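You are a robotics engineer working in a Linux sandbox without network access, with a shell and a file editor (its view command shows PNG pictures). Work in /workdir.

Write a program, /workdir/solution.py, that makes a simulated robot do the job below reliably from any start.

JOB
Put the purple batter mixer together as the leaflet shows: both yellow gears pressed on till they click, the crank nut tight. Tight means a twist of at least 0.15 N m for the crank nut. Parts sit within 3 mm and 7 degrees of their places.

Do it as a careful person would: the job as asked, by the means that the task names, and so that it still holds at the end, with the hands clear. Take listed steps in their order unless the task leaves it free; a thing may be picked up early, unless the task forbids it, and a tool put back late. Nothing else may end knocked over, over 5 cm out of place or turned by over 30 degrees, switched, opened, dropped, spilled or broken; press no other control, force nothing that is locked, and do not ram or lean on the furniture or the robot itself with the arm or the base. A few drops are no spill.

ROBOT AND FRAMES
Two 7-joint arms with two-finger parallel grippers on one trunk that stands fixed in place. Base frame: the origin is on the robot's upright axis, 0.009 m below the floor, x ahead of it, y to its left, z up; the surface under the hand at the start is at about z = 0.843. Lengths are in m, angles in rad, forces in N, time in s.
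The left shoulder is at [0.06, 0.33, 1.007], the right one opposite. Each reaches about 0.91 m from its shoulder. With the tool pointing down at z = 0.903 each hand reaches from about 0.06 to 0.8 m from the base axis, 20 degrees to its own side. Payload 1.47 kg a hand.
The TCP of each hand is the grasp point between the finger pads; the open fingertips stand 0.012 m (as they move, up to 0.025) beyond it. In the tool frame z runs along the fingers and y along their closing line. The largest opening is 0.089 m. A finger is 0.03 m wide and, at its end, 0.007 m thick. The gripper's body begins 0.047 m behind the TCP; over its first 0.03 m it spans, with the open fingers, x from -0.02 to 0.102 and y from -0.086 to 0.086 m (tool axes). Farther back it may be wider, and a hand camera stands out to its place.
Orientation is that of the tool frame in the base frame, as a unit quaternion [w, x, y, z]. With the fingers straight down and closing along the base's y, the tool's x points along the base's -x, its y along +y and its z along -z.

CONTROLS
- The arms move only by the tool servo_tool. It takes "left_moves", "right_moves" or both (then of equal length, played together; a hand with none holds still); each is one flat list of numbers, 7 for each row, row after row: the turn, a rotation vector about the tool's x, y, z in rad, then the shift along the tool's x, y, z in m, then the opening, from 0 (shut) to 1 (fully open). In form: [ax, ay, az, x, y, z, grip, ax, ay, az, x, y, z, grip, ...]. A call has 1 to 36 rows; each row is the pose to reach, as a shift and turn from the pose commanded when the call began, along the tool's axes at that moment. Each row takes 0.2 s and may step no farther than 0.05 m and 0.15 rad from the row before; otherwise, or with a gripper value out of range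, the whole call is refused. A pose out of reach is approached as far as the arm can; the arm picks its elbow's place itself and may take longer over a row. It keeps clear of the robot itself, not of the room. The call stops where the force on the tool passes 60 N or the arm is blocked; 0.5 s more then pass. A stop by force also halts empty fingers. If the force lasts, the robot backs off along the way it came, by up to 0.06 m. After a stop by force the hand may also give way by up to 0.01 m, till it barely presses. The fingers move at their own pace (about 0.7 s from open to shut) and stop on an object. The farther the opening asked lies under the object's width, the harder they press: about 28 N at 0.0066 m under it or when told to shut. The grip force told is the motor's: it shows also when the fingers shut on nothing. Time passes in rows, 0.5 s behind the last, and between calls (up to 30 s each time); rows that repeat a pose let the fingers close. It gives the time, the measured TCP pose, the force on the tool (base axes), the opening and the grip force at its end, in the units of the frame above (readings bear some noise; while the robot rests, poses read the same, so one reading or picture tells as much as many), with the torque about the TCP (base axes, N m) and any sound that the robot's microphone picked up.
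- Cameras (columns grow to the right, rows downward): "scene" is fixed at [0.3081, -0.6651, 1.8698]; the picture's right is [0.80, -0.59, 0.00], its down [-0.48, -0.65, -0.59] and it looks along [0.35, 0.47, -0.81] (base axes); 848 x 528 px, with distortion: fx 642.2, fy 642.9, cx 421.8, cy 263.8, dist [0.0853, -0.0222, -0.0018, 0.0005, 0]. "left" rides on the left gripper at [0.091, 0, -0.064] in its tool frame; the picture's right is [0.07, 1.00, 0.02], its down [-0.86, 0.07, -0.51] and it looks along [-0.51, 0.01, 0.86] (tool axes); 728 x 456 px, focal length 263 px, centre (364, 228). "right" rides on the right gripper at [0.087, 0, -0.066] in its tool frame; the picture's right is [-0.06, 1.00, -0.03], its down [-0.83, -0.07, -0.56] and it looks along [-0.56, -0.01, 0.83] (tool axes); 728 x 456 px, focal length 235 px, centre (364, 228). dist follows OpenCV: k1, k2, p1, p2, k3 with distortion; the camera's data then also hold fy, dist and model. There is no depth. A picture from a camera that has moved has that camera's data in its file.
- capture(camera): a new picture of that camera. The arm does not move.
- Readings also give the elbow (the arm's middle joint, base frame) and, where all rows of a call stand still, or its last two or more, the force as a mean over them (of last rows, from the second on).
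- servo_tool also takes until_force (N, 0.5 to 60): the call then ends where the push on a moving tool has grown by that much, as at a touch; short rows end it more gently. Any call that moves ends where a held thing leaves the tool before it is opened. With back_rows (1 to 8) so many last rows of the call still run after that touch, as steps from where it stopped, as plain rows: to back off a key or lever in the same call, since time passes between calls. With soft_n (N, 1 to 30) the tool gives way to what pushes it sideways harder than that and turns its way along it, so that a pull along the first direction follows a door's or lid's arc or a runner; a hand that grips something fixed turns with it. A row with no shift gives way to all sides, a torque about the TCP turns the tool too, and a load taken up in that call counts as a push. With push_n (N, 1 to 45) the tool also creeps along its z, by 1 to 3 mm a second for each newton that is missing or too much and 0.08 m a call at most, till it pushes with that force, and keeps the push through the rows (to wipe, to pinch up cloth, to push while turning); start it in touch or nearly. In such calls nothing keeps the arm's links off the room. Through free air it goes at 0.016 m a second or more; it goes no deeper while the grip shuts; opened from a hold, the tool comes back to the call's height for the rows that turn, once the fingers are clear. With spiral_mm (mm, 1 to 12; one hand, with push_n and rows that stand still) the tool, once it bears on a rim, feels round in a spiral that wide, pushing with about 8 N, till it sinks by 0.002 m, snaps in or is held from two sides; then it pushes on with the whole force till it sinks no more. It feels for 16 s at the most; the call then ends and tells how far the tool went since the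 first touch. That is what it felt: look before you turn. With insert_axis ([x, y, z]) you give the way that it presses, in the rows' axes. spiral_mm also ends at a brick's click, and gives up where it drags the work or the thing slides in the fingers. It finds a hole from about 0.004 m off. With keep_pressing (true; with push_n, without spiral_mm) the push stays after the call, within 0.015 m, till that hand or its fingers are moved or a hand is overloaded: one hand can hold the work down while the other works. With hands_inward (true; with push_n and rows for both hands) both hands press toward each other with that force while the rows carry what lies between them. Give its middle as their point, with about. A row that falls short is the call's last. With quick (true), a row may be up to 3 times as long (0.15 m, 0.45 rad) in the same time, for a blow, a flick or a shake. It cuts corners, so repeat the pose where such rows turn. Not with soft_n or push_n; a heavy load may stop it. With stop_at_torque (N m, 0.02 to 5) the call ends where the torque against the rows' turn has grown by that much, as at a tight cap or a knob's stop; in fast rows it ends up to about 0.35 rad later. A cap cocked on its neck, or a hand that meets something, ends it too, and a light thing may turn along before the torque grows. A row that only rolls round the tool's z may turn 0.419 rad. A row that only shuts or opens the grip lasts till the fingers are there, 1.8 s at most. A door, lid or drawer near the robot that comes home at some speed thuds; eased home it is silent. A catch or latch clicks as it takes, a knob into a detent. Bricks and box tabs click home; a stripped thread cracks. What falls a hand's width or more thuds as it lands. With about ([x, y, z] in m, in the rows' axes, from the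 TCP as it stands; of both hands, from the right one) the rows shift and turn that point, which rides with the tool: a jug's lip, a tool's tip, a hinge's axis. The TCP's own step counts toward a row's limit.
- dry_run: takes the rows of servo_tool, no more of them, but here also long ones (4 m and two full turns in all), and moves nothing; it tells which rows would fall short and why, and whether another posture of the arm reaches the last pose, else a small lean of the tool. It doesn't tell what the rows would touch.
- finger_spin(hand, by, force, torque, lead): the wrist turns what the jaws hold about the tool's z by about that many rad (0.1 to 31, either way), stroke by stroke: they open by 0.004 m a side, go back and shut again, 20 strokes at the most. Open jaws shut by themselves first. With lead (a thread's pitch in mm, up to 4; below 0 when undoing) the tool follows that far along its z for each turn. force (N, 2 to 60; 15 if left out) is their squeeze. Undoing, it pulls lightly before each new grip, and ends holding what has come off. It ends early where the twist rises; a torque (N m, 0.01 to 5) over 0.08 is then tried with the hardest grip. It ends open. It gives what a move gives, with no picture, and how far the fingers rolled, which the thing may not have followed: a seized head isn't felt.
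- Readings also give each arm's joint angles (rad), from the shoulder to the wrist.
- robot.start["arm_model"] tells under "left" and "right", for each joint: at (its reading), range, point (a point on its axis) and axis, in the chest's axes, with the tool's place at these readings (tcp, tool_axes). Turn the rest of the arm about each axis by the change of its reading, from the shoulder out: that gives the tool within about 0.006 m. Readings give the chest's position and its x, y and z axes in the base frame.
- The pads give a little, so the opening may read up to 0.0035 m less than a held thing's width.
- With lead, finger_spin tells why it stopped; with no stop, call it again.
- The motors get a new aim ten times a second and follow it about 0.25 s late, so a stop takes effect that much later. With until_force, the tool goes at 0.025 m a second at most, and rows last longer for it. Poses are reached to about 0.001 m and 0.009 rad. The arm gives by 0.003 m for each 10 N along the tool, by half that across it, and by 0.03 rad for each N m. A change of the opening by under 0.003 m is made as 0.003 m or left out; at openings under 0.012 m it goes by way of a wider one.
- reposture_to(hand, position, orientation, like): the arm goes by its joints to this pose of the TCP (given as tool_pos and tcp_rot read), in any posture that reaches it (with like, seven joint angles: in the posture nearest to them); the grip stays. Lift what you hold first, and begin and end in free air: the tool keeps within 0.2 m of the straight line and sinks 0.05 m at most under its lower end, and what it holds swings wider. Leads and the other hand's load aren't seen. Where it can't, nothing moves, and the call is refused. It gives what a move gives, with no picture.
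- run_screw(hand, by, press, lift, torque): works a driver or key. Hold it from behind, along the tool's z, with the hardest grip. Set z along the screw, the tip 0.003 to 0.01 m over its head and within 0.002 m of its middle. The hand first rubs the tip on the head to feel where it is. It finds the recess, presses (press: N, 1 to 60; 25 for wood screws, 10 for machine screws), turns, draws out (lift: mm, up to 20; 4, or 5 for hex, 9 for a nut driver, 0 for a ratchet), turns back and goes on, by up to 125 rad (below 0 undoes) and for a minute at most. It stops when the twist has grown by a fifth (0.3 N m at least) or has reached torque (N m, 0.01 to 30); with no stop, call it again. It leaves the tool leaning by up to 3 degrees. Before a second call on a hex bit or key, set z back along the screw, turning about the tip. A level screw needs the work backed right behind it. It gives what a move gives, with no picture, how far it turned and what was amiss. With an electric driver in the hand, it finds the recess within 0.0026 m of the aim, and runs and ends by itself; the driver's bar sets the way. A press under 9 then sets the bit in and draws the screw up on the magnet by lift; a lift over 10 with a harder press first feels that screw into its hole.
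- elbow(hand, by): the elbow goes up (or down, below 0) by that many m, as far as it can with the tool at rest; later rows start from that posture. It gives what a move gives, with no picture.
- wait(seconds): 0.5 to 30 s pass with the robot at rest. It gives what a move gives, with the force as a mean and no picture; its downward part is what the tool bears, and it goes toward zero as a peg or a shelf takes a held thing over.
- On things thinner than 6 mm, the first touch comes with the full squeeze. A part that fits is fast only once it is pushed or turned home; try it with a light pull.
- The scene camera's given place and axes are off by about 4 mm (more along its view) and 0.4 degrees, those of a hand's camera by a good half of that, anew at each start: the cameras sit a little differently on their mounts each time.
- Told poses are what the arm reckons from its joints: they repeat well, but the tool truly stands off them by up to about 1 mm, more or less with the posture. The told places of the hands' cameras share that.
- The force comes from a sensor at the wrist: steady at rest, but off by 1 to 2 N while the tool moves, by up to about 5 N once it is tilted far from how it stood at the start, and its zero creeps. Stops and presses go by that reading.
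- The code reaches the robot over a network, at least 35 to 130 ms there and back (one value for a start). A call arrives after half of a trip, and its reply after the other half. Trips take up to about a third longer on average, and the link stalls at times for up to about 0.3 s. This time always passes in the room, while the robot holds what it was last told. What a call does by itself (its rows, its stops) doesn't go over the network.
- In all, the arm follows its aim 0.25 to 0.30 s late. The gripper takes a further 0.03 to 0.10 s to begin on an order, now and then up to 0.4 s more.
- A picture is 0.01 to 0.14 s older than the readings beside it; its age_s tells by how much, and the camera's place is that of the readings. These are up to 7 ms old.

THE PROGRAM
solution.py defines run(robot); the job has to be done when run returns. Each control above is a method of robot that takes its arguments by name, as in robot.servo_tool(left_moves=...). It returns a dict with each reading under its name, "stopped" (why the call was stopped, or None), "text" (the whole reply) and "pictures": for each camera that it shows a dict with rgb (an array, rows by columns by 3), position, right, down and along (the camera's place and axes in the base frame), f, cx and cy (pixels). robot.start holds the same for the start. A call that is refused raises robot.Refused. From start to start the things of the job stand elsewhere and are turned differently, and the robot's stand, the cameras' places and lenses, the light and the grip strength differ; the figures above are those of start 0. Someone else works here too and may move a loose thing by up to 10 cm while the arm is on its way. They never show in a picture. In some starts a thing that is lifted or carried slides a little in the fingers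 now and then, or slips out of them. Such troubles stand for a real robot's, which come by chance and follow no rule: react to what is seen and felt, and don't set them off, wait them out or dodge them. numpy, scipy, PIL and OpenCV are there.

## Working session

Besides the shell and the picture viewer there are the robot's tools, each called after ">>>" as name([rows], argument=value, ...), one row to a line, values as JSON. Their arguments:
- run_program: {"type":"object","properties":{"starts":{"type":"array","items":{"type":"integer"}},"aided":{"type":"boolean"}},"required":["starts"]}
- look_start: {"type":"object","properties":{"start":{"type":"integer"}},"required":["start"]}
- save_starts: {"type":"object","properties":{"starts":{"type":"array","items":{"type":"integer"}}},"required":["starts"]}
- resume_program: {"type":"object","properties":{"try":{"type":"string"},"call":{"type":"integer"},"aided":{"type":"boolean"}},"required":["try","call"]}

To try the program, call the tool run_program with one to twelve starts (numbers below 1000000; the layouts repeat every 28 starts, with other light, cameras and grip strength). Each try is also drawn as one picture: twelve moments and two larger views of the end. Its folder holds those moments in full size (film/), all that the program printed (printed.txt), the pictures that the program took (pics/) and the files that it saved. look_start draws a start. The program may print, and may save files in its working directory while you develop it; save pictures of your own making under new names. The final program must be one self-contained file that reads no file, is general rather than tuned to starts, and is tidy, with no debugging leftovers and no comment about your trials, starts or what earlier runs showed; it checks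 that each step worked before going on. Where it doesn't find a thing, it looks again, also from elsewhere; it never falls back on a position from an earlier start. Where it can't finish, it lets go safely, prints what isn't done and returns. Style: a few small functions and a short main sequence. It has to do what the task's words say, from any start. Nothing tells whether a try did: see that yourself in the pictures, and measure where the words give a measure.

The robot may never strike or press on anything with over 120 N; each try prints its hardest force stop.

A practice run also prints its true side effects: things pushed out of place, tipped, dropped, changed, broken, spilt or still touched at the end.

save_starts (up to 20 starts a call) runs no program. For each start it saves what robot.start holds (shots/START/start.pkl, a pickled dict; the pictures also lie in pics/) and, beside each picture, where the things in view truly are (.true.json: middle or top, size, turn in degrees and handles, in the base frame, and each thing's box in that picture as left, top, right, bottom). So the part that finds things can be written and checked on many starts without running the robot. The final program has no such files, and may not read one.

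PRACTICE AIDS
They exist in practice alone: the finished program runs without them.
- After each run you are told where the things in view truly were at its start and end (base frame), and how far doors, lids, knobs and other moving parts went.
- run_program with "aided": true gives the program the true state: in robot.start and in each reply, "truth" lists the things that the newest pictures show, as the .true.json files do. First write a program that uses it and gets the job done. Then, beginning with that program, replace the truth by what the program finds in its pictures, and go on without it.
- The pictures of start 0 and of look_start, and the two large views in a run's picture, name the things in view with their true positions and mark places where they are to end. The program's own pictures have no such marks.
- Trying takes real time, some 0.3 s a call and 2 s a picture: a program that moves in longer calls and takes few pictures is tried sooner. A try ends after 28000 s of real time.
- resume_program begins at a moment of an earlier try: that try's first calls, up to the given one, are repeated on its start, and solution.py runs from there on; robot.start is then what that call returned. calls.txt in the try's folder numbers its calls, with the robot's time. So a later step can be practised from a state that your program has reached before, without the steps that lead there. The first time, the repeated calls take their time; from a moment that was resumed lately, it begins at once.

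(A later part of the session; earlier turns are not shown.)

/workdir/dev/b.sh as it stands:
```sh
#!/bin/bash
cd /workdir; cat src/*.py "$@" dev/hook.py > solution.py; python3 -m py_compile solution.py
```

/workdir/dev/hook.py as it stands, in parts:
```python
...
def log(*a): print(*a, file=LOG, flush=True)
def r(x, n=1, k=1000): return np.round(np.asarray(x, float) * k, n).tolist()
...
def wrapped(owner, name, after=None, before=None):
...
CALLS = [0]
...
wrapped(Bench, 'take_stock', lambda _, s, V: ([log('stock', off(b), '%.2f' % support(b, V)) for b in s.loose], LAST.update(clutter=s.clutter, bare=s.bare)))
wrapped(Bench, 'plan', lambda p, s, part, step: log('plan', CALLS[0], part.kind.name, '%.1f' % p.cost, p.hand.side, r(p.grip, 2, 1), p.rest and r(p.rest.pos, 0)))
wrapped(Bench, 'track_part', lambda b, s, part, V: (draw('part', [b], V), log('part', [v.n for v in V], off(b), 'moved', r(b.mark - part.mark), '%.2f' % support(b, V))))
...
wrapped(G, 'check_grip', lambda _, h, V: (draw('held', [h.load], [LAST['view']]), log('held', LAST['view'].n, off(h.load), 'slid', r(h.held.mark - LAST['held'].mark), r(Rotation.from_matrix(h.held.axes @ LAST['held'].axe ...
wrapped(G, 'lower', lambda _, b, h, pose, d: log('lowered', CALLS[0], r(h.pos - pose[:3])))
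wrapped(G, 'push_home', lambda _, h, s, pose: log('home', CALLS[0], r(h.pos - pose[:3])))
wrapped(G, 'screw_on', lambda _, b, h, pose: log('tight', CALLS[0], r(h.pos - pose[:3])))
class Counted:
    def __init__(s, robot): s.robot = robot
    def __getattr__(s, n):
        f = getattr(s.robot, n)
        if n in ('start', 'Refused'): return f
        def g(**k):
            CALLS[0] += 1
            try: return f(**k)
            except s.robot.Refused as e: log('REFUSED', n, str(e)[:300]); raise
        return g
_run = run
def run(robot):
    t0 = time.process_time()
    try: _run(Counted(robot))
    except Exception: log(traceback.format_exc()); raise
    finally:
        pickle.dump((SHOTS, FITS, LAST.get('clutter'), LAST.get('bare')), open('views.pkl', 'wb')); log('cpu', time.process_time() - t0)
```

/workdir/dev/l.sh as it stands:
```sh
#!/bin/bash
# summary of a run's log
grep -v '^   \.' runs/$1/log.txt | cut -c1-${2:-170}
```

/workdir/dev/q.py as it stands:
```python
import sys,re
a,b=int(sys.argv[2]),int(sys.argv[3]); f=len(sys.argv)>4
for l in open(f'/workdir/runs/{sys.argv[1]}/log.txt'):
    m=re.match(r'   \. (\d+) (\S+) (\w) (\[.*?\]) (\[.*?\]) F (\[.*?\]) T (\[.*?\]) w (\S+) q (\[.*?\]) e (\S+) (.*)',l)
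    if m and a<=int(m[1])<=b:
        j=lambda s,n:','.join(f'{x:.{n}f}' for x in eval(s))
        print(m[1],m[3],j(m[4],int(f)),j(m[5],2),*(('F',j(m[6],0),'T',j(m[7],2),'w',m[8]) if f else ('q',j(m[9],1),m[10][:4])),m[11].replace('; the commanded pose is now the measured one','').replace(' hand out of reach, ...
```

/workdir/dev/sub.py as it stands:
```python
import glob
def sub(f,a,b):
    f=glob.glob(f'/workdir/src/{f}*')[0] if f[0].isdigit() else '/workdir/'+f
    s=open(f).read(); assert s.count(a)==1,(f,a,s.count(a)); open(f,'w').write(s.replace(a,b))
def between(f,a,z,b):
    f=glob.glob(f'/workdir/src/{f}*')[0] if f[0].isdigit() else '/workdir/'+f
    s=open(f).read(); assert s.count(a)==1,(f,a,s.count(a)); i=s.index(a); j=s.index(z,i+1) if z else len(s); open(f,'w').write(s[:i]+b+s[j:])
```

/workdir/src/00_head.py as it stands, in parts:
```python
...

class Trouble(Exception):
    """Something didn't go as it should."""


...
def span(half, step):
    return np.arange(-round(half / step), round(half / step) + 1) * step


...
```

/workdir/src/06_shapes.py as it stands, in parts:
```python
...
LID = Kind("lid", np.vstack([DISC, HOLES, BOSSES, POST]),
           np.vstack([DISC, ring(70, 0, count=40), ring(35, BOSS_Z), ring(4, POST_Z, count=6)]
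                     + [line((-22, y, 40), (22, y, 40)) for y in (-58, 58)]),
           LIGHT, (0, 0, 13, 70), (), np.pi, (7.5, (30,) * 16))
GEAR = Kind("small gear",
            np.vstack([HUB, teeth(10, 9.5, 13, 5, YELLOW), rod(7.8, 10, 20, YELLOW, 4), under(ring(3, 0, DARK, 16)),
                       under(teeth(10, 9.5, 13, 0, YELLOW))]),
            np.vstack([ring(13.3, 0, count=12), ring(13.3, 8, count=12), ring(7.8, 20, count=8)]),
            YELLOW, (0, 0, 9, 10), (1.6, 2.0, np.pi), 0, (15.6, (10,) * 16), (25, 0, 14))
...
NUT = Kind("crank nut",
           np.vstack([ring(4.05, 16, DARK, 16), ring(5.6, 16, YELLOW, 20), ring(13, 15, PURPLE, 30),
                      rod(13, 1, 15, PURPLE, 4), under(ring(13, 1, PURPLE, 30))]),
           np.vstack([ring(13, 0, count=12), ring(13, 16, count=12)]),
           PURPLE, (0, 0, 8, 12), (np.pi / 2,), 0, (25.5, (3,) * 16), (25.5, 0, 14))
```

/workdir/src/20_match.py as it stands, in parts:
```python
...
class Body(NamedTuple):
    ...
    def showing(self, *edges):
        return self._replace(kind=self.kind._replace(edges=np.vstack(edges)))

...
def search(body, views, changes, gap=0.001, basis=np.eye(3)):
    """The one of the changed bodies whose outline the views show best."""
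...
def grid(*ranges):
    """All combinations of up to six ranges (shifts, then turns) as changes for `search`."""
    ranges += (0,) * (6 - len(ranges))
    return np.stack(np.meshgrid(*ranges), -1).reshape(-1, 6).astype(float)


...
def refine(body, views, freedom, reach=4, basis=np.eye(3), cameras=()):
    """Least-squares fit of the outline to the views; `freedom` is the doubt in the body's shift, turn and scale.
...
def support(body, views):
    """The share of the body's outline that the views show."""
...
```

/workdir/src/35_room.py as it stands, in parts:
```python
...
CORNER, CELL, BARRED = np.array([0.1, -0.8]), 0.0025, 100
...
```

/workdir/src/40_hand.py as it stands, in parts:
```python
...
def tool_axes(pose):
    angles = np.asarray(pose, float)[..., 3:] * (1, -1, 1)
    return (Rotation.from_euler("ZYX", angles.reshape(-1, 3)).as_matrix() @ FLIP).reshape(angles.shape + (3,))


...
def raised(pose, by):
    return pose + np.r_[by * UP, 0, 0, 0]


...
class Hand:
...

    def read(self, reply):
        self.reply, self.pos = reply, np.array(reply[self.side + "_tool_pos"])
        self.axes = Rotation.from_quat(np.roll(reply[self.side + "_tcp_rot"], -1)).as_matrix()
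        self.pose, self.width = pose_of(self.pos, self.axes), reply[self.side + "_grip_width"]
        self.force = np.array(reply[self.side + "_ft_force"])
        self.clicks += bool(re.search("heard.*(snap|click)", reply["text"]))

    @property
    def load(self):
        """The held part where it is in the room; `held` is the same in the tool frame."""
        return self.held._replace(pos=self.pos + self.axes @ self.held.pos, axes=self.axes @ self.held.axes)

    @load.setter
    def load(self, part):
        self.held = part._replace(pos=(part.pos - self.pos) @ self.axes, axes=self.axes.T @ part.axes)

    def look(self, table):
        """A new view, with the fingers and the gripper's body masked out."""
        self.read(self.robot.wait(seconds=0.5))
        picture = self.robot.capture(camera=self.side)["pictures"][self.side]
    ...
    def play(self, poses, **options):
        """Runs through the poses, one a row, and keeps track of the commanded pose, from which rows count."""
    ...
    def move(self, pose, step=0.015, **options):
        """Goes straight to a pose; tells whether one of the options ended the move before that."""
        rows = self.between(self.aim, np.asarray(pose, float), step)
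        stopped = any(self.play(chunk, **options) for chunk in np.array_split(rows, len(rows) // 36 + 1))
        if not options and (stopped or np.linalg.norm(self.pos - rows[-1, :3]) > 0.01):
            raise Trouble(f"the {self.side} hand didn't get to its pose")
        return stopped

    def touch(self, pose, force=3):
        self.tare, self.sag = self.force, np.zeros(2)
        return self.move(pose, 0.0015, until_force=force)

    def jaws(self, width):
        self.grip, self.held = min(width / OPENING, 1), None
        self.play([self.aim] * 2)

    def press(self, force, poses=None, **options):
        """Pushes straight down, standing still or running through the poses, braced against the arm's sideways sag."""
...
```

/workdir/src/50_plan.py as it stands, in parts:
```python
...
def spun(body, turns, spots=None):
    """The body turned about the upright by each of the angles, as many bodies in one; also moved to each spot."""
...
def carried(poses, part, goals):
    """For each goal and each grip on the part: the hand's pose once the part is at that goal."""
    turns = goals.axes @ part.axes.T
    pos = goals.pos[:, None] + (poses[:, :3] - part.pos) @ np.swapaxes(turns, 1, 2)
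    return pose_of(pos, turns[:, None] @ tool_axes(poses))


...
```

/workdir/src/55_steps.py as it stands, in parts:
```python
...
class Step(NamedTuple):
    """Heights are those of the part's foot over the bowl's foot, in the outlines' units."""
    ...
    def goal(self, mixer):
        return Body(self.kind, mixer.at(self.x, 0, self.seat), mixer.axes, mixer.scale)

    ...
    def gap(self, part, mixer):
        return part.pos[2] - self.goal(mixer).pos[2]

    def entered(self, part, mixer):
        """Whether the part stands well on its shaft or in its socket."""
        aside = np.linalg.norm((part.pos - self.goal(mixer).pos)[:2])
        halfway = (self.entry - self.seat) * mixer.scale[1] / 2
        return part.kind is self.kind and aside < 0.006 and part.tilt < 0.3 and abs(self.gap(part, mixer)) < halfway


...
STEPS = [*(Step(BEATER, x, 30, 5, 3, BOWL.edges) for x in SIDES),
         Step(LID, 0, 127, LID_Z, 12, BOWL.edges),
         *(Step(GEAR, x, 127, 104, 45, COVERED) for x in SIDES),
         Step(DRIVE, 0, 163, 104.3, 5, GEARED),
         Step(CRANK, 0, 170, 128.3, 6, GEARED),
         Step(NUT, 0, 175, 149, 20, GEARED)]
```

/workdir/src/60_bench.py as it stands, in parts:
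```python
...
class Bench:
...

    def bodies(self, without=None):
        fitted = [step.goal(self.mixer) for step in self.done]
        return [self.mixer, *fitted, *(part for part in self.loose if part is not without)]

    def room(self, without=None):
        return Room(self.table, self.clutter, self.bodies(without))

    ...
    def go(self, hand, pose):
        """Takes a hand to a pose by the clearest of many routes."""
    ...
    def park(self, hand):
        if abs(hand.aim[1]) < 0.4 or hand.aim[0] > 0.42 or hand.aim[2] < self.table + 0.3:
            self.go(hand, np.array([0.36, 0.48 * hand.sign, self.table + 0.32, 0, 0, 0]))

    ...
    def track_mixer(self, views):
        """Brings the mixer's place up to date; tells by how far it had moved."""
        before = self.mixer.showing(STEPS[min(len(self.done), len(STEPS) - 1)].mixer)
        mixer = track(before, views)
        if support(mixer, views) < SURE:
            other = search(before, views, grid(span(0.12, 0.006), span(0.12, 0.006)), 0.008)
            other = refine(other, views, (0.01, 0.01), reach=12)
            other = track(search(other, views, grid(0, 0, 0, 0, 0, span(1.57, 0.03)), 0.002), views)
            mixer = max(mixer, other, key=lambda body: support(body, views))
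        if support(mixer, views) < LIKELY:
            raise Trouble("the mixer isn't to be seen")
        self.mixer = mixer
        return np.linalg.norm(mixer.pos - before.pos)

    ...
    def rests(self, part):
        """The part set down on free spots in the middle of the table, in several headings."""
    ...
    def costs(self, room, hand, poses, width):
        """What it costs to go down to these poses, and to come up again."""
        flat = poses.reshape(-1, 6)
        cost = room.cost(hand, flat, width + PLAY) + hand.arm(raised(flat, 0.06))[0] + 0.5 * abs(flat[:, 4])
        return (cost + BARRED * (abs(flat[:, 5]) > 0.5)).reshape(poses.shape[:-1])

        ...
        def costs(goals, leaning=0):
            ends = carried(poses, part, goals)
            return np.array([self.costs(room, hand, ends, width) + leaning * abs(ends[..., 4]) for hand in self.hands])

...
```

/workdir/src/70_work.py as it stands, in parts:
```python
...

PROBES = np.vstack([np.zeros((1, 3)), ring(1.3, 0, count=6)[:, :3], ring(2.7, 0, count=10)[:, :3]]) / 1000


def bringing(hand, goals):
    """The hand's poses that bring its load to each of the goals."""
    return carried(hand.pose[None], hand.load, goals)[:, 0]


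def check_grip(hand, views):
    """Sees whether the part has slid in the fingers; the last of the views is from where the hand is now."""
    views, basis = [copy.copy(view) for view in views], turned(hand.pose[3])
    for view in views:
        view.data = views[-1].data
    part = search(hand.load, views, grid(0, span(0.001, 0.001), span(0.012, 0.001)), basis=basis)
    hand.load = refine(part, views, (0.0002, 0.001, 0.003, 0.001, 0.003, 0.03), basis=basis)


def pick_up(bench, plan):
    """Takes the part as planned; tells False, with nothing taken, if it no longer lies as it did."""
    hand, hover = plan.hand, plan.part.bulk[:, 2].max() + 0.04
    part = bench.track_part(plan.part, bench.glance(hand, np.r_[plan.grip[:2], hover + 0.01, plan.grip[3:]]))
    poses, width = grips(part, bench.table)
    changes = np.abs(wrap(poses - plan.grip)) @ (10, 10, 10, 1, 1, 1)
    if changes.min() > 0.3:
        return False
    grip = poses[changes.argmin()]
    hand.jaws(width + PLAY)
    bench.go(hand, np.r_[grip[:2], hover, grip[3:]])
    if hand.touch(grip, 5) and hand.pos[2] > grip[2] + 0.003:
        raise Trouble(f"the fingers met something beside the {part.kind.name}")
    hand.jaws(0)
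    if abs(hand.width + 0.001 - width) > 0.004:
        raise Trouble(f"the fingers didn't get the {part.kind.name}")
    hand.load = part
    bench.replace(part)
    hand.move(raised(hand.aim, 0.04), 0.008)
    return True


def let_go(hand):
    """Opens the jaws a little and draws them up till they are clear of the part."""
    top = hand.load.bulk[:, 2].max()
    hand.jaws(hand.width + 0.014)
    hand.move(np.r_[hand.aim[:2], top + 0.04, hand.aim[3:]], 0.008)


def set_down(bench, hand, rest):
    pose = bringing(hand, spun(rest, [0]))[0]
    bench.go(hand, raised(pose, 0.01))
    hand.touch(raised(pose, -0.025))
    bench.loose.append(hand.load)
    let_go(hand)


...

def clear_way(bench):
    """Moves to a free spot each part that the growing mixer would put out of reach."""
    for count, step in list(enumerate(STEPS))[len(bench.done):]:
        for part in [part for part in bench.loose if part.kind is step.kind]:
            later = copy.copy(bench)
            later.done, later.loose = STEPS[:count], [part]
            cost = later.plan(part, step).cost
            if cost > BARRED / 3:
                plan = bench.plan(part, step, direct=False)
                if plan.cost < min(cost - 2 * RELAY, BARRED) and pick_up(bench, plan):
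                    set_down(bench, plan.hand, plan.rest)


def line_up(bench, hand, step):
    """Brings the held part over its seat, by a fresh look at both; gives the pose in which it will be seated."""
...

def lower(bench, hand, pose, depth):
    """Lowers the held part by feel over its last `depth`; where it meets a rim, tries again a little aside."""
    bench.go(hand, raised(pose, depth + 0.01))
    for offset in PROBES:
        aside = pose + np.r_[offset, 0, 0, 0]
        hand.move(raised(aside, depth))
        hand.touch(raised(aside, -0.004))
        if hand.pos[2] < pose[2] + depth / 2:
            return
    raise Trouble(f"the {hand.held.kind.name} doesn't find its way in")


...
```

```bash
cd /workdir && for r in 013 014; do echo == $r; ls runs/${r}_start15; grep -v '^   \.' runs/${r}_start15/log.txt | tail -12 | cut -c1-260; done; grep '^   \.' runs/014_start15/log.txt | cut -c1-110 | tail -52
```

```text
== 013
calls.txt
film
film.png
fits
log.txt
pics
printed.txt
solution.py
views.pkl
ERR [0.3, -0.2, 0.4] [-0.1, 7.2, 4.0] q [0.417, -0.869, -0.36, 2.225, -0.314, 1.422, 0.157]
ERR [-0.1, -0.6, 0.6] [3.2, -2.2, 2.1] q [0.4, -0.894, -0.353, 2.227, -0.318, 1.468, 0.148]
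ERR [-0.4, -0.2, 0.1] [-0.1, 5.3, 1.6] q [0.424, -0.932, -0.361, 2.251, -0.314, 1.482, 0.147]
ERR [-0.4, -0.6, 0.3] [1.0, 4.0, 3.9] q [0.417, -0.894, -0.361, 2.222, -0.326, 1.478, 0.157]
ERR [-0.1, 0.2, 0.3] [2.2, 3.1, -0.3] q [0.414, -0.867, -0.354, 2.217, -0.342, 1.468, 0.164]
ERR [0.3, -0.5, 0.1] [1.0, 4.0, 3.9] q [0.415, -0.892, -0.36, 2.222, -0.325, 1.477, 0.155]
lid [455.9, -175.7, 941.5]
nut foot at 156.5 F [1.  0.  0.8]
nut foot at 155.6 F [-0.5  0.8  4.8]
nut foot at 155.1 F [0.6 0.  0.4]
nut foot at 154.4 F [0.7 0.  0.3]
cpu 0.39459048999999996
== 014
calls.txt
film
film.png
log.txt
pics
printed.txt
solution.py
views.pkl
nut foot at 133.5 F [-1.5  2.  11. ]
nut foot at 130.0 F [ 0.5 -0.7  0.7]
nut foot at 130.2 F [ 0.9  2.8 11.3]
nut foot at 129.2 F [ 0.9  1.6 14.4]
nut foot at 129.3 F [-0.7  2.1 15.2]
nut foot at 129.2 F [-1.5  2.8 15.8]
nut foot at 129.1 F [-0.9  3.8 15.8]
nut foot at 128.9 F [ 0.2  3.3 15.4]
nut foot at 129.2 F [ 1.4  2.  15. ]
nut foot at 115.7 F [ 4.6  0.  14.6]
nut foot at 115.7 F [0.6 0.  1.1]
cpu 0.60887737
   . 489.8 l [456.8, -177.1, 1078.9] [1.094, -0.004, -0.007] F [0.9, -0.4, -0.1] T [0.02, 0.13, -0.02] w 28.8 
   . 489.8 r [348.9, -399.0, 1155.0] [-0.005, 0.301, -0.005] F [0.4, 0.4, 0.1] T [-0.05, 0.06, -0.02] w 36.0 0
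   . 490.8 l [455.3, -176.3, 1063.2] [1.094, -0.0, -0.004] F [0.6, -0.2, 0.3] T [0.01, 0.09, -0.02] w 28.8 27.
   . 492.0 l [455.6, -175.9, 1043.8] [1.499, 0.003, 0.0] F [0.8, -0.2, 0.4] T [0.01, 0.13, -0.02] w 28.8 27.5 
   . 493.9 l [455.8, -175.7, 1038.6] [1.496, 0.003, 0.0] F [0.6, 0.2, 0.7] T [-0.01, 0.11, -0.02] w 28.8 28.1 
   . 498.1 l [454.5, -176.5, 1037.7] [2.971, 0.004, 0.004] F [-2.0, 1.1, 11.3] T [0.0, 0.21, -0.01] w 28.8 28.
   . 499.7 l [454.5, -176.4, 1037.7] [2.971, 0.004, 0.004] F [0.8, 0.0, 0.5] T [-0.01, 0.14, -0.01] w 39.6 0.1
   . 503.2 l [455.8, -176.6, 1029.1] [1.496, 0.001, 0.007] F [0.7, 0.0, 0.5] T [-0.01, 0.11, -0.02] w 39.6 0.0
   . 504.6 l [455.9, -176.5, 1029.0] [1.493, 0.001, 0.007] F [0.6, -0.1, 0.5] T [0.0, 0.1, -0.02] w 28.8 28.5 
   . 508.5 l [455.3, -176.3, 1028.1] [2.975, -0.003, 0.01] F [-2.7, 2.0, 11.8] T [-0.02, 0.22, 0.0] w 28.8 27.
   . 510.1 l [455.4, -176.1, 1028.1] [2.973, -0.003, 0.01] F [0.6, -0.2, 0.4] T [0.02, 0.1, -0.02] w 39.6 0.0 
   . 513.5 l [455.7, -176.6, 1018.8] [1.499, 0.008, 0.014] F [0.4, -0.5, 0.4] T [0.03, 0.07, -0.02] w 39.6 0.0
   . 514.8 l [455.9, -175.9, 1018.6] [1.499, 0.007, 0.013] F [0.8, 0.0, 0.3] T [0.01, 0.09, -0.01] w 35.2 27.8
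   . 519.1 l [455.3, -176.8, 1015.3] [2.979, 0.004, 0.03] F [-1.5, 2.0, 11.0] T [-0.07, 0.25, 0.03] w 35.2 27.
   . 520.5 l [455.6, -176.5, 1015.5] [2.979, 0.004, 0.03] F [0.6, -0.1, 0.5] T [0.0, 0.1, -0.02] w 40.0 0.0 q 
   . 524.1 l [455.6, -175.9, 1009.9] [1.501, 0.013, 0.032] F [0.7, 0.8, 5.9] T [-0.01, 0.26, -0.05] w 40.4 0.8
   . 525.3 l [456.3, -175.8, 1011.2] [1.501, 0.009, 0.03] F [0.9, 0.8, 7.4] T [0.03, 0.19, 0.03] w 34.0 27.7 q
   . 530.7 l [454.3, -176.9, 1011.7] [-2.589, 0.013, 0.032] F [0.5, -0.7, 0.7] T [-0.02, 0.13, 0.01] w 28.1 27
   . 531.8 l [455.2, -177.5, 1011.6] [-2.589, 0.013, 0.032] F [0.6, -0.2, 0.6] T [0.01, 0.09, -0.01] w 40.0 0.
   . 535.3 l [454.7, -176.5, 1011.6] [2.21, 0.014, 0.03] F [1.1, 0.1, 0.7] T [0.01, 0.1, -0.01] w 40.0 0.3 q [
   . 536.5 l [455.2, -176.4, 1012.0] [2.21, 0.012, 0.029] F [2.0, 0.5, 1.2] T [0.03, 0.07, -0.01] w 37.6 28.0 
   . 541.7 l [455.4, -176.3, 1011.9] [-2.589, 0.005, 0.032] F [0.9, 2.8, 11.3] T [0.27, 0.13, 0.03] w 37.6 27.
   . 543.1 l [455.3, -176.2, 1012.0] [-2.591, 0.004, 0.03] F [0.8, -0.1, 0.5] T [0.01, 0.14, -0.01] w 39.6 0.1
   . 546.5 l [456.3, -177.2, 1010.4] [2.211, -0.007, 0.032] F [3.5, -1.6, 6.1] T [-0.03, -0.1, -0.07] w 40.0 1
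   . 547.7 l [456.6, -177.2, 1011.0] [2.214, -0.004, 0.034] F [3.0, 0.2, 8.0] T [0.0, -0.1, -0.02] w 37.2 28.4
   . 550.1 l [455.8, -178.2, 1010.9] [1.412, -0.015, 0.029] F [0.9, 1.6, 14.4] T [-0.11, -0.04, 0.04] w 37.2 2
   . 552.5 l [453.7, -178.4, 1011.0] [0.612, -0.019, 0.025] F [-0.7, 2.1, 15.2] T [-0.13, 0.12, 0.06] w 37.2 2
   . 554.8 l [453.7, -178.0, 1010.9] [-0.184, -0.032, 0.025] F [-1.5, 2.8, 15.8] T [-0.1, 0.29, 0.06] w 37.2 2
   . 557.2 l [454.0, -177.1, 1010.8] [-0.985, -0.033, 0.028] F [-0.9, 3.8, 15.8] T [0.01, 0.42, 0.06] w 37.2 2
   . 559.6 l [455.2, -176.8, 1010.6] [-1.786, -0.044, 0.022] F [0.2, 3.3, 15.4] T [0.22, 0.3, 0.05] w 37.2 27.
   . 562.0 l [456.0, -176.8, 1010.9] [-2.585, -0.048, 0.028] F [1.4, 2.0, 15.0] T [0.23, 0.22, 0.05] w 37.2 27
   . 563.9 l [456.0, -176.9, 1011.0] [-2.585, -0.048, 0.028] F [0.5, 0.2, 0.4] T [-0.03, 0.1, -0.02] w 40.4 0.
   . 567.2 l [454.9, -177.3, 998.5] [2.204, -0.04, 0.034] F [1.1, -1.5, 0.6] T [-0.07, 0.06, -0.17] w 40.4 0.0
   . 568.5 l [454.9, -177.2, 998.8] [2.209, -0.043, 0.032] F [0.7, 0.3, 1.3] T [-0.02, 0.02, -0.16] w 38.4 28.
   . 572.4 l [458.4, -177.6, 997.1] [1.414, -0.05, 0.022] F [4.6, 0.0, 14.6] T [-0.08, 0.16, 0.1] w 38.0 28.2 
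   . 575.5 l [457.8, -180.4, 997.1] [0.688, -0.049, 0.018] F [0.6, 0.0, 1.1] T [0.01, 0.09, -0.01] w 38.0 28.0
   . 577.0 l [457.9, -180.6, 997.1] [0.685, -0.05, 0.009] F [-1.1, 4.1, 15.4] T [0.19, 0.32, -0.05] w 37.6 27.
   . 578.5 l [457.9, -180.7, 997.2] [0.685, -0.05, 0.009] F [0.6, 0.1, 0.4] T [-0.02, 0.09, -0.01] w 39.6 0.0 
   . 580.1 l [457.1, -181.1, 1024.5] [0.686, -0.053, 0.017] F [0.6, 0.2, 0.3] T [-0.02, 0.09, -0.01] w 39.6 0.
   . 584.9 l [352.2, 400.7, 1151.9] [-0.002, 0.299, 0.0] F [0.3, -0.2, 0.3] T [0.02, 0.06, -0.01] w 39.6 0.1 q
   . 588.3 r [399.8, -330.1, 1050.6] [1.198, 0.999, 0.006] F [1.4, 1.1, 1.7] T [-0.3, 0.18, 0.13] w 88.8 0.0 q
   . 591.7 r [350.1, -399.7, 1151.0] [0.001, 0.299, -0.004] F [0.1, 0.7, 0.4] T [-0.09, 0.03, -0.01] w 88.4 0.
   . 594.3 l [449.3, 119.1, 1131.9] [0.002, 0.006, -0.0] F [0.5, 0.3, 0.7] T [-0.04, 0.07, -0.01] w 39.6 0.1 q
   . 598.6 r [450.3, -199.7, 1131.1] [1.561, 1.201, 0.012] F [0.4, 0.4, 2.5] T [-0.37, 0.01, 0.07] w 88.4 0.0 
   . 599.6 r [450.1, -199.8, 1131.1] [1.562, 1.202, 0.008] F [0.7, 0.6, 2.3] T [-0.36, 0.02, 0.11] w 88.8 0.0 
   . 602.0 r [450.5, -154.2, 1140.8] [-1.613, 1.448, -3.102] F [1.4, 0.3, 3.9] T [-0.57, -0.04, 0.21] w 88.8 0
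```

```bash
cd /workdir && cat > /tmp/e.py <<'E'
from sub import *
sub('40','''        if not options and (stopped or np.linalg.norm(self.pos - rows[-1, :3]) > 0.01):''','''        if not options if stopped else np.linalg.norm(self.pos - rows[-1, :3]) > 0.01:''')
sub('55','Step(NUT, 0, 175, 149, 20,','Step(NUT, 0, 175, 145, 20,')
sub('60','''    def bodies(self, without=None):''','''    @property
    def step(self):
        return STEPS[min(len(self.done), len(STEPS) - 1)]

    def bodies(self, without=None):''')
sub('60','self.mixer.showing(STEPS[min(len(self.done), len(STEPS) - 1)].mixer)','self.mixer.showing(self.step.mixer)')
between('70','    part = search(hand.load, views, grid(0','\n\n\ndef pick_up','''    slid = search(hand.load, views, grid(0, span(0.001, 0.001), span(0.009, 0.001) - 0.007), basis=basis)
    kept, slid = (refine(part, views, GRIP_DOUBT, basis=basis) for part in (hand.load, slid))
    hand.load = slid if support(slid, views) > support(kept, views) + 0.08 else kept''')
sub('00','''

class Trouble''','''GRIP_DOUBT = (0.0002, 0.001, 0.001, 0.001, 0.003, 0.03)       # of a held part's place and turn in the fingers


class Trouble''')
sub('70','''    hand.move(raised(hand.aim, 0.04), 0.008)
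    return True''','''    if not bench.step.entered(part, bench.mixer):
        hand.move(raised(hand.aim, 0.04), 0.008)
    return True''')
between('70','def set_down(','def clear_way(','''def set_down(bench, hand, pose):
    """Lowers the held part onto the table, from a pose over a free spot."""
    air = (pose[:3] + hand.held.bulk @ tool_axes(pose).T)[:, 2].min() - bench.table
    bench.go(hand, raised(pose, 0.025 - air))
    hand.touch(raised(pose, -0.01 - air))
    bench.loose.append(hand.load)
    let_go(hand)


def fetch(bench, step):
    """Gets the step's part into a hand that can fit it, by way of the table if it has to be turned or passed on."""
    for _ in range(6):
        parts = [part for part in bench.loose if part.kind is step.kind]
        if not parts:
            raise Trouble(f"the {step.kind.name} isn't to be seen")
        parts = [part for part in parts if step.entered(part, bench.mixer)] or parts
        plan = min((bench.plan(part, step) for part in parts), key=lambda p: p.cost)
        if plan.cost >= BARRED:
            raise Trouble(f"no hand can get at the {step.kind.name}")
        if pick_up(bench, plan):
            if plan.rest is None:
                return plan.hand
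            set_down(bench, plan.hand, plan.rest)
    raise Trouble(f"the {step.kind.name} doesn't come to lie so that it can be fitted")


''')
between('70','def lower(','def run(','''def lower(bench, hand, step, pose):
    """Lowers the held part onto its shaft by feel; where it meets a rim, tries again a little aside."""
    depth = (step.entry - step.seat) * bench.mixer.scale[1]
    bench.go(hand, raised(pose, depth + 0.01))
    for offset in PROBES:
        aside = pose + np.r_[offset, 0, 0, 0]
        hand.move(raised(aside, depth), 0.004)
        hand.touch(raised(aside, -0.006))
        if step.entered(hand.load, bench.mixer):
            return
    raise Trouble(f"the {step.kind.name} doesn't find its way in")


def turning(hand, turns):
    """The hand's poses that turn its load about its own upright by each of the angles."""
    return carried(hand.aim[None], hand.load, spun(hand.load, turns))[:, 0]


def push_home(bench, hand, step):
    """Presses the part onto its seat, rocking it till its teeth or flats meet."""
    for rock in (0, 0.05, 0.15, 0.3):
        hand.press(step.force, turning(hand, rock * np.sin(np.linspace(0, 2 * np.pi, 16)) * (step.kind is not LID)))
        hand.press(1)
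        if step.gap(hand.load, bench.mixer) < SEATED:
            return
    raise Trouble(f"the {step.kind.name} doesn't go home")


def snap_on(bench, hand, step):
    """Presses the gear harder and harder till it clicks; one that is down already has clicked before."""
    clicks = hand.clicks
    for force in (*np.linspace(12, step.force, 7), step.force):
        if hand.press(force) or hand.clicks > clicks:
            break
    hand.press(1)
    if hand.clicks == clicks and (force < step.force or step.gap(hand.load, bench.mixer) > SEATED):
        raise Trouble("the gear doesn't click")


def screw_on(bench, hand, step):
    """Turns the nut down stroke by stroke, slowly and pressing harder toward the end, so that the lid stays put."""
    turns, held, width = span(6, 0.02), hand.held, hand.width
    arc = turning(hand, -turns)
    cost, at = bench.room().cost(hand, arc, width + 0.012), len(turns) // 2
    stretch = np.cumsum(cost > cost[at] + 6)
    first, last = np.flatnonzero(stretch == stretch[at])[[0, -1]]
    for _ in range(int(90 / 0.02 / max(last - first, 40)) + 1):
        while at < last:
            near = step.gap(hand.load, bench.mixer) < 0.004
            rows = np.minimum(np.arange(at, last + 6, 1 if near else 6)[1:25], last)
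            at, arc[:, 2] = rows[-1], hand.aim[2]
            stopped = hand.press(step.force if near else 10, arc[rows], stop_at_torque=TIGHT)
            if stopped and "torque" in stopped:
                if near:
                    return
                raise Trouble("the nut jams before it is down")
        hand.press(1)
        hand.jaws(width + 0.012)
        at, arc[:, 2] = first + 1, hand.aim[2]
        for rows in np.array_split(arc[at:last + 1:5][::-1], 2):
            hand.play(rows)
        hand.jaws(0)
        hand.held = held
    raise Trouble("the nut doesn't get tight")


def fit(bench, step):
    hand = fetch(bench, step)
    if not step.entered(hand.load, bench.mixer):
        lower(bench, hand, step, line_up(bench, hand, step))
    finish = snap_on if step.kind is GEAR else screw_on if step.kind is NUT else push_home
    finish(bench, hand, step)
    bench.done.append(step)
    let_go(hand)


def clear_hands(bench):
    """Leaves a held part on its shaft or puts it down, and takes both hands out of the way."""
    for hand in sorted(bench.hands, key=lambda h: h.pos[2]):
        if hand.held and not bench.step.entered(hand.load, bench.mixer):
            hand.move(raised(hand.aim, 0.06), until_force=10)
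            poses = bringing(hand, bench.rests(hand.load))
            set_down(bench, hand, poses[bench.costs(bench.room(), hand, poses, hand.width).argmin()])
        elif hand.pos[2] < bench.table + 0.25:
            hand.jaws(hand.width + 0.014)
            hand.move(raised(hand.aim, 0.06), until_force=10)
        bench.park(hand)


''')
sub('70','''[:, :3]]) / 1000
''','''[:, :3]]) / 1000
SEATED = 0.003      # a part is home within this height of its seat
TIGHT = 0.25        # the twist put on the nut, in N m
''')
sub('dev/hook.py',"lambda p, s, part, step: log('plan', CALLS[0], part.kind.name, '%.1f' % p.cost, p.hand.side, r(p.grip, 2, 1), p.rest and r(p.rest.pos, 0)))","None)\nwrapped(G, 'pick_up', None, lambda b, p: log('plan', CALLS[0], p.part.kind.name, '%.1f' % p.cost, p.hand.side, r(p.grip, 2, 1), '' if p.rest is None else r(p.rest, 2, 1)))")
between('dev/hook.py',"wrapped(G, 'lower'","class Counted","""for _n in ('lower', 'push_home', 'snap_on', 'screw_on'):
    wrapped(G, _n, lambda _, b, h, s, *a, n=_n: log(n, CALLS[0], r(h.load.pos - s.goal(b.mixer).pos)))
""")
E
PYTHONPATH=dev python3 /tmp/e.py; sed -n 14,22p src/00_head.py; bash dev/b.sh; python3 dev/p1.py 10 8 0 12
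```

```text
UP = np.array([0.0, 0.0, 1.0])
RANDOM = np.random.default_rng(0)
MOUNT_DOUBT = (0.002, 0.002, 0.004, 0.004, 0.004, 0.004)      # of a camera's told place (m) and axes (rad)
BOWL_DOUBT = (0.01, 0.01, 0.01, 0, 0, 0.1, 0.03, 0.05)        # of the bowl's place, turn and scale
GRIP_DOUBT = (0.0002, 0.001, 0.001, 0.001, 0.003, 0.03)       # of a held part's place and turn in the fingers


class Trouble(Exception):
    """Something didn't go as it should."""Traceback (most recent call last):
  File "/workdir/dev/p1.py", line 23, in <module>
    p=min(ps,key=lambda p:p.cost); w+=f'{p.hand.side[0].upper()}{p.cost:.0f}/{p.grip[4]:.1f}'+'>'*bool(p.rest)
                                                                                                  ~~~~^^^^^^^^
ValueError: The truth value of an array with more than one element is ambiguous. Use a.any() or a.all()
```

>>> run_program(starts=[8,10,15,0], aided=true)

```text
start 8: the program ran to its end; ended at 1180 s after 531 calls; force stops 0; side effects: none; picture: runs/021_start8/film.png
truly, at the start (base frame, m): mixer bowl middle [0.576, 0.069, 0.763], turned 135.0 degrees; wire beater middle [0.615, 0.388, 0.733], turned -114.0 degrees; wire beater middle [0.749, 0.307, 0.733], turned -60.0 degrees; mixer lid middle [0.488, -0.165, 0.752], turned -39.0 degrees; drive gear middle [0.714, 0.109, 0.738], turned -103.0 degrees; mixer crank middle [0.43, 0.261, 0.736], turned -24.0 degrees; small gear middle [0.693, -0.281, 0.729], turned 22.0 degrees; small gear middle [0.436, 0.103, 0.729], turned -173.0 degrees; crank nut middle [0.485, 0.208, 0.727], turned 131.0 degrees; beater holder middle [0.648, 0.269, 0.734], turned -42.0 degrees
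truly, at the end (base frame, m): mixer bowl middle [0.577, 0.067, 0.763], turned 132.0 degrees; mixer lid middle [0.576, 0.067, 0.832], turned -47.0 degrees; drive gear middle [0.576, 0.067, 0.833], turned -115.0 degrees; mixer crank middle [0.586, 0.091, 0.852], turned 66.0 degrees; small gear middle [0.555, 0.091, 0.824], turned -135.0 degrees; small gear middle [0.598, 0.043, 0.824], turned 117.0 degrees; crank nut middle [0.576, 0.067, 0.859], turned -164.0 degrees
The mixer is put together.

start 10: the program ran to its end; ended at 1864 s after 733 calls; force stops 0; side effects: none; picture: runs/021_start10/film.png
truly, at the start (base frame, m): mixer bowl middle [0.691, -0.034, 0.817], turned 13.0 degrees; wire beater middle [0.568, 0.273, 0.828], turned -88.0 degrees; wire beater middle [0.485, -0.048, 0.828], turned -180.0 degrees; mixer lid middle [0.399, -0.217, 0.804], turned 3.0 degrees; drive gear middle [0.493, 0.037, 0.789], turned -159.0 degrees; mixer crank middle [0.641, -0.239, 0.787], turned 38.0 degrees; small gear middle [0.782, -0.181, 0.779], turned -162.0 degrees; small gear middle [0.762, 0.221, 0.779], turned -72.0 degrees; crank nut middle [0.708, 0.145, 0.777], turned 103.0 degrees; beater holder middle [0.573, 0.103, 0.784], turned -38.0 degrees; tall jar middle [0.464, -0.474, 0.861], turned -132.0 degrees
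truly, at the end (base frame, m): mixer bowl middle [0.693, -0.036, 0.817], turned -13.0 degrees; mixer lid middle [0.694, -0.036, 0.892], turned -19.0 degrees; drive gear middle [0.694, -0.036, 0.894], turned -102.0 degrees; mixer crank middle [0.664, -0.03, 0.915], turned 168.0 degrees; small gear middle [0.729, -0.049, 0.884], turned 138.0 degrees; small gear middle [0.659, -0.024, 0.884], turned -1.0 degrees; crank nut middle [0.694, -0.036, 0.923], turned -166.0 degrees; tall jar middle [0.464, -0.474, 0.861], turned -132.0 degrees
The mixer is put together.

start 15: the program ran to its end; ended at 884 s after 536 calls; force stops 0; side effects: none; picture: runs/021_start15/film.png
truly, at the start (base frame, m): mixer bowl middle [0.456, -0.176, 0.9], turned 160.0 degrees; wire beater middle [0.665, -0.161, 0.912], turned -135.0 degrees; wire beater middle [0.543, 0.165, 0.912], turned -111.0 degrees; mixer lid middle [0.67, -0.311, 0.887], turned 172.0 degrees; drive gear middle [0.694, 0.097, 0.872], turned -91.0 degrees; mixer crank middle [0.696, -0.46, 0.87], turned -22.0 degrees; small gear middle [0.502, -0.346, 0.862], turned -67.0 degrees; small gear middle [0.448, 0.042, 0.862], turned -136.0 degrees; crank nut middle [0.372, 0.113, 0.86], turned 12.0 degrees; beater holder middle [0.578, 0.021, 0.867], turned -128.0 degrees; tumbler middle [0.508, 0.351, 0.899], turned 100.0 degrees; coffee crock middle [0.4, -0.546, 0.941], turned 160.0 degrees
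truly, at the end (base frame, m): mixer bowl middle [0.457, -0.176, 0.9], turned 160.0 degrees; wire beater middle [0.423, -0.161, 0.917], turned -113.0 degrees; wire beater middle [0.491, -0.189, 0.917], turned -81.0 degrees; mixer lid middle [0.305, -0.035, 0.887], turned -56.0 degrees; drive gear middle [0.694, 0.097, 0.872], turned -91.0 degrees; mixer crank middle [0.696, -0.46, 0.87], turned -22.0 degrees; small gear middle [0.502, -0.346, 0.862], turned -67.0 degrees; small gear middle [0.448, 0.042, 0.862], turned -136.0 degrees; crank nut middle [0.372, 0.113, 0.86], turned 12.0 degrees; coffee crock middle [0.4, -0.546, 0.941], turned 160.0 degrees; tumbler middle [0.508, 0.351, 0.899], turned 100.0 degrees
Looking again, since the lid isn't to be seen.
Looking again, since the lid isn't to be seen.
Looking again, since the lid isn't to be seen.
Looking again, since the lid doesn't find its way in.
Looking again, since the mixer isn't to be seen.
Looking again, since the lid isn't to be seen.
Not fitted: lid, small gear, small gear, drive gear, crank, crank nut

start 0: the program ran to its end; ended at 1222 s after 573 calls; force stops 0; side effects: none; picture: runs/021_start0/film.png
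truly, at the start (base frame, m): mixer bowl middle [0.537, -0.092, 0.89], turned -98.0 degrees; wire beater middle [0.753, 0.279, 0.901], turned -132.0 degrees; wire beater middle [0.674, 0.199, 0.901], turned -123.0 degrees; mixer lid middle [0.763, -0.507, 0.878], turned 47.0 degrees; drive gear middle [0.718, -0.084, 0.863], turned 23.0 degrees; mixer crank middle [0.771, -0.322, 0.861], turned 83.0 degrees; small gear middle [0.57, 0.132, 0.853], turned -53.0 degrees; small gear middle [0.681, -0.178, 0.853], turned 22.0 degrees; crank nut middle [0.486, 0.103, 0.851], turned -93.0 degrees; flour cup middle [0.49, -0.362, 0.895], turned -137.0 degrees; beater holder middle [0.672, 0.025, 0.858], turned -95.0 degrees
truly, at the end (base frame, m): mixer bowl middle [0.538, -0.093, 0.89], turned -105.0 degrees; wire beater middle [0.528, -0.129, 0.906], turned -24.0 degrees; wire beater middle [0.549, -0.058, 0.906], turned 114.0 degrees; mixer lid middle [0.539, -0.094, 0.965], turned 72.0 degrees; drive gear middle [0.539, -0.094, 0.966], turned -137.0 degrees; mixer crank middle [0.559, -0.117, 0.987], turned -48.0 degrees; small gear middle [0.527, -0.129, 0.956], turned -126.0 degrees; small gear middle [0.551, -0.058, 0.956], turned 50.0 degrees; crank nut middle [0.539, -0.094, 0.995], turned -161.0 degrees; flour cup middle [0.49, -0.362, 0.895], turned -137.0 degrees
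The mixer is put together.
```

```bash
cd /workdir; bash dev/l.sh 021_start8 | grep -v '^stock' | tail -42 | cut -c1-150
```

```text
part [34, 35, 36] beater at [421.0, -6.0, 731.0] yaw -36 tilt 103 ERR [0.9, 0.6, -2.4] true yaw -23.0 tilt 101 moved [0.8, 0.3, -2.6] 0.69
mixer [37, 38, 39] bowl at [575.0, 69.0, 763.0] yaw -45 tilt 0 ERR [0.5, 0.4, 0.0] true yaw 135.0 tilt 0 moved 0.3 0.86
held 39 beater at [554.0, 92.0, 899.0] yaw -150 tilt 0 ERR [1.1, 1.6, -1.7] true yaw 165.0 tilt 3 slid [0.8, -0.8, 1.0] [10.1, 0.3, 13.3] 0.66
lower 196 [0.3, -0.3, -0.5]
push_home 198 [0.0, -0.4, 0.7]
plan 200 lid 0.3 left [0.49, -0.16, 0.77, 5.5, 0.0, 0.0] 
part [40, 41, 42] lid at [489.0, -165.0, 752.0] yaw 141 tilt 0 ERR [0.6, -0.1, 0.3] true yaw -39.0 tilt 0 moved [0.0, -0.8, -1.3] 0.83
mixer [43, 44, 45] bowl at [576.0, 69.0, 763.0] yaw -45 tilt 0 ERR [1.1, 0.3, 0.1] true yaw 135.0 tilt 0 moved 0.6 0.51
held 45 lid at [576.0, 69.0, 879.0] yaw 135 tilt 0 ERR [-0.2, -0.5, 0.9] true yaw -45.0 tilt 0 slid [0.2, -0.0, -0.3] [0.0, 0.7, -2.7] 0.71
lower 235 [0.4, -0.2, 0.2]
push_home 237 [-0.1, -0.1, 0.1]
plan 239 small gear 0.6 right [0.44, 0.1, 0.75, 2.75, 0.0, 0.0] 
part [46, 47, 48] small gear at [436.0, 103.0, 729.0] yaw 26 tilt 0 ERR [0.2, -0.1, -0.1] true yaw -173.0 tilt 0 moved [0.2, -0.1, -0.2] 0.70
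mixer [49, 50, 51] bowl at [575.0, 69.0, 763.0] yaw -44 tilt 0 ERR [-1.0, 0.4, 0.4] true yaw 135.0 tilt 0 moved 1.1 0.66
held 51 small gear at [599.0, 47.0, 889.0] yaw -164 tilt 0 ERR [-1.3, 0.5, -0.4] true yaw -3.0 tilt 0 slid [-0.0, 0.9, -0.0] [0.1, -0.1, -10.1] 0.31
lower 276 [0.4, 0.1, 1.4]
snap_on 279 [0.2, -0.1, 0.1]
plan 281 small gear 0.6 right [0.69, -0.28, 0.76, 1.18, 0.0, 0.0] 
part [52, 53, 54] small gear at [693.0, -281.0, 729.0] yaw -32 tilt 0 ERR [0.1, 0.1, 0.3] true yaw 22.0 tilt 0 moved [-0.0, -0.5, -0.8] 0.73
mixer [55, 56, 57] bowl at [575.0, 69.0, 763.0] yaw -44 tilt 0 ERR [-0.6, -0.0, 0.4] true yaw 135.0 tilt 0 moved 0.6 0.60
held 57 small gear at [553.0, 92.0, 889.0] yaw 45 tilt 0 ERR [-0.0, 0.1, 0.1] true yaw 99.0 tilt 0 slid [-0.0, 0.1, 0.0] [0.0, -0.1, 8.5] 0.36
lower 313 [0.5, 0.4, 1.5]
snap_on 315 [0.3, 0.4, 0.2]
plan 317 drive gear 2.0 left [0.71, 0.11, 0.77, 7.62, 0.0, 0.0] 
part [58, 59, 60] drive gear at [714.0, 109.0, 738.0] yaw 167 tilt 0 ERR [-0.0, -0.2, 0.2] true yaw -103.0 tilt 0 moved [-0.0, 0.3, 0.1] 0.72
mixer [61, 62, 63] bowl at [576.0, 69.0, 763.0] yaw -44 tilt 0 ERR [0.1, -0.2, 0.5] true yaw 135.0 tilt 0 moved 0.8 0.80
held 63 drive gear at [575.0, 69.0, 899.0] yaw 46 tilt 0 ERR [-0.0, -0.1, 0.8] true yaw 136.0 tilt 0 slid [0.0, -0.0, -1.5] [-0.0, 0.7, -0.6] 0.46
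lower 358 [0.1, -0.4, 0.7]
push_home 360 [0.3, -0.2, 0.7]
plan 362 crank 1.4 left [0.41, 0.27, 0.75, 4.3, 0.0, 0.0] 
part [64, 65, 66] crank at [430.0, 260.0, 737.0] yaw -24 tilt 0 ERR [-0.4, -0.9, 0.7] true yaw -24.0 tilt 0 moved [-1.3, -0.5, 0.9] 0.74
mixer [67, 68, 69] bowl at [576.0, 69.0, 764.0] yaw -44 tilt 0 ERR [0.1, -0.4, 0.5] true yaw 135.0 tilt 0 moved 0.2 0.86
held 69 crank at [594.0, 50.0, 896.0] yaw -45 tilt 0 ERR [0.5, -1.0, -0.3] true yaw -44.0 tilt 0 slid [0.1, -0.9, 0.6] [-0.0, -0.1, 6.0] 0.49
lower 396 [0.6, -0.3, -0.7]
push_home 398 [0.3, -0.4, -0.7]
plan 400 crank nut 1.6 left [0.48, 0.21, 0.75, 0.0, 0.0, 0.0] 
part [70, 71, 72] crank nut at [485.0, 207.0, 727.0] yaw -92 tilt 0 ERR [-0.0, -0.5, 0.3] true yaw 131.0 tilt 0 moved [0.4, -0.2, -0.2] 0.93
mixer [73, 74, 75] bowl at [576.0, 69.0, 763.0] yaw -44 tilt 0 ERR [0.1, -0.4, 0.1] true yaw 135.0 tilt 0 moved 0.4 0.60
held 75 crank nut at [576.0, 69.0, 893.0] yaw -164 tilt 0 ERR [0.4, -1.2, 0.2] true yaw 59.0 tilt 0 slid [-0.0, -0.4, -0.4] [-0.0, -0.2, 0.0] 0.75
lower 431 [-0.3, -0.2, 6.9]
screw_on 522 [0.8, -0.6, -3.5]
cpu 48.336024106
```

```bash
cd /workdir && python3 dev/q.py 021_start8 431 523 f | awk 'NR<8 || NR%3==1 || NR>86' | cut -c1-130
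```

```text
431 l 575.9,68.8,886.0 -1.26,-0.00,0.00 F 0,-0,0 T -0.04,0.01,0.02 w 24.8 ["stopped in row 16 (left hand): the force on the tool c
432 l 576.8,68.5,885.7 3.14,-0.00,0.00 F -3,4,10 T 0.02,0.15,0.03 w 24.8 
433 l 575.8,68.1,885.7 3.14,-0.00,0.01 F -0,0,0 T -0.05,-0.07,0.02 w 24.8 
434 l 575.8,68.1,885.6 3.14,-0.00,0.01 F -0,0,-0 T -0.03,-0.03,0.02 w 36.4 
435 l 575.7,69.5,885.7 -0.49,-0.00,0.01 F -0,0,-0 T -0.06,-0.04,0.01 w 36.7 
436 l 575.7,67.8,885.6 2.21,-0.00,0.01 F -0,0,-0 T -0.02,-0.05,0.02 w 36.4 
437 l 575.7,68.1,885.4 2.21,-0.00,0.01 F 0,1,-0 T -0.01,-0.04,0.01 w 24.1 
440 l 576.1,67.9,884.0 -3.14,-0.00,0.01 F -0,0,0 T -0.10,-0.06,0.00 w 24.1 
443 l 575.6,68.4,883.6 2.22,-0.00,0.01 F 0,0,-0 T -0.05,0.02,0.02 w 36.0 
446 l 575.0,68.9,882.9 3.14,-0.01,0.01 F -2,0,9 T 0.01,0.20,0.03 w 24.1 
449 l 575.4,68.5,882.1 -0.48,-0.00,0.00 F -0,0,-1 T -0.06,-0.03,0.02 w 36.4 
452 l 576.3,68.9,882.9 1.74,-0.01,-0.00 F -1,2,19 T -0.11,0.22,0.04 w 24.5 
455 l 576.0,68.4,882.3 0.30,0.01,-0.01 F 2,-0,20 T -0.10,-0.01,0.04 w 24.5 
458 l 574.8,68.0,881.7 -1.15,0.01,0.01 F -1,-1,20 T -0.17,0.19,0.03 w 24.5 
461 l 575.2,68.8,881.5 -2.59,-0.01,0.01 F -5,1,20 T -0.02,0.14,0.04 w 24.5 
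464 l 575.8,67.3,881.6 -3.14,-0.00,0.01 F 1,1,1 T -0.11,-0.18,0.03 w 24.5 
467 l 575.7,67.5,881.0 2.21,0.00,0.01 F -0,0,-0 T -0.07,0.00,0.02 w 36.4 
470 l 576.5,68.1,881.1 1.25,-0.01,-0.01 F -1,1,20 T -0.08,0.17,0.03 w 24.8 
473 l 575.7,68.1,880.8 -0.18,0.02,-0.01 F 2,-1,20 T -0.10,-0.03,0.02 w 24.8 
476 l 575.2,68.1,880.3 -1.63,0.01,0.02 F -2,-1,20 T -0.16,0.13,0.04 w 24.8 
479 l 575.8,68.8,879.9 -3.07,-0.01,0.01 F -2,0,19 T 0.00,0.07,0.03 w 24.8 
482 l 576.2,67.5,880.2 3.14,-0.01,0.01 F -0,0,-0 T -0.03,-0.03,0.02 w 36.7 
485 l 575.9,68.2,879.7 2.21,-0.00,0.00 F -0,0,-0 T -0.04,-0.07,0.02 w 24.5 
488 l 576.5,68.6,879.1 0.77,0.01,-0.01 F -1,0,21 T -0.07,0.13,0.04 w 24.5 
491 l 575.7,68.2,878.8 -0.67,0.02,0.01 F 1,-0,21 T -0.09,0.06,0.03 w 24.5 
494 l 575.2,68.7,878.4 -2.11,-0.00,0.02 F -1,-1,20 T 0.00,0.18,0.04 w 24.5 
497 l 576.0,68.8,877.9 3.13,-0.02,0.01 F -3,2,20 T 0.02,0.02,0.03 w 24.5 
500 l 576.2,69.5,877.5 -0.48,-0.00,0.00 F -0,0,0 T -0.05,-0.07,0.02 w 36.4 
503 l 576.1,68.8,877.1 1.74,-0.02,-0.00 F -1,1,19 T 0.05,0.17,0.04 w 24.1 
506 l 576.2,67.7,876.7 0.29,0.02,-0.01 F 2,-2,21 T -0.01,0.22,0.05 w 24.1 
509 l 574.6,67.9,876.2 -1.15,0.02,0.01 F 0,-3,19 T -0.31,0.39,0.06 w 24.1 
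512 l 575.8,69.0,876.0 -2.58,-0.00,0.01 F -4,-1,19 T 0.31,0.52,0.13 w 24.1 
515 l 576.4,68.0,875.9 3.14,-0.01,0.01 F 1,0,2 T 0.14,-0.11,0.00 w 24.1 
517 l 575.7,68.8,875.5 -0.48,-0.00,0.01 F -0,-0,-0 T 0.02,-0.04,0.01 w 36.7 
518 l 575.4,67.8,876.2 2.21,-0.00,0.01 F -0,0,-0 T -0.02,-0.02,0.01 w 36.7 
519 l 575.6,68.1,876.3 2.21,-0.00,0.01 F 0,1,-0 T -0.02,-0.07,0.01 w 24.5 
520 l 576.4,68.5,875.7 1.74,-0.01,0.00 F -2,2,20 T 0.07,0.23,0.06 w 24.5 
521 l 576.6,68.3,875.6 1.26,-0.01,-0.01 F 1,0,20 T 0.14,0.34,0.13 w 24.5 
522 l 576.4,68.0,875.6 0.95,-0.00,-0.00 F -0,0,1 T 0.11,0.08,0.04 w 24.5 ['stopped in row 18 (left hand): the torque grew by the a
523 l 576.6,68.0,875.6 0.95,-0.00,-0.00 F 0,-0,0 T 0.03,0.02,0.00 w 38.5 
```

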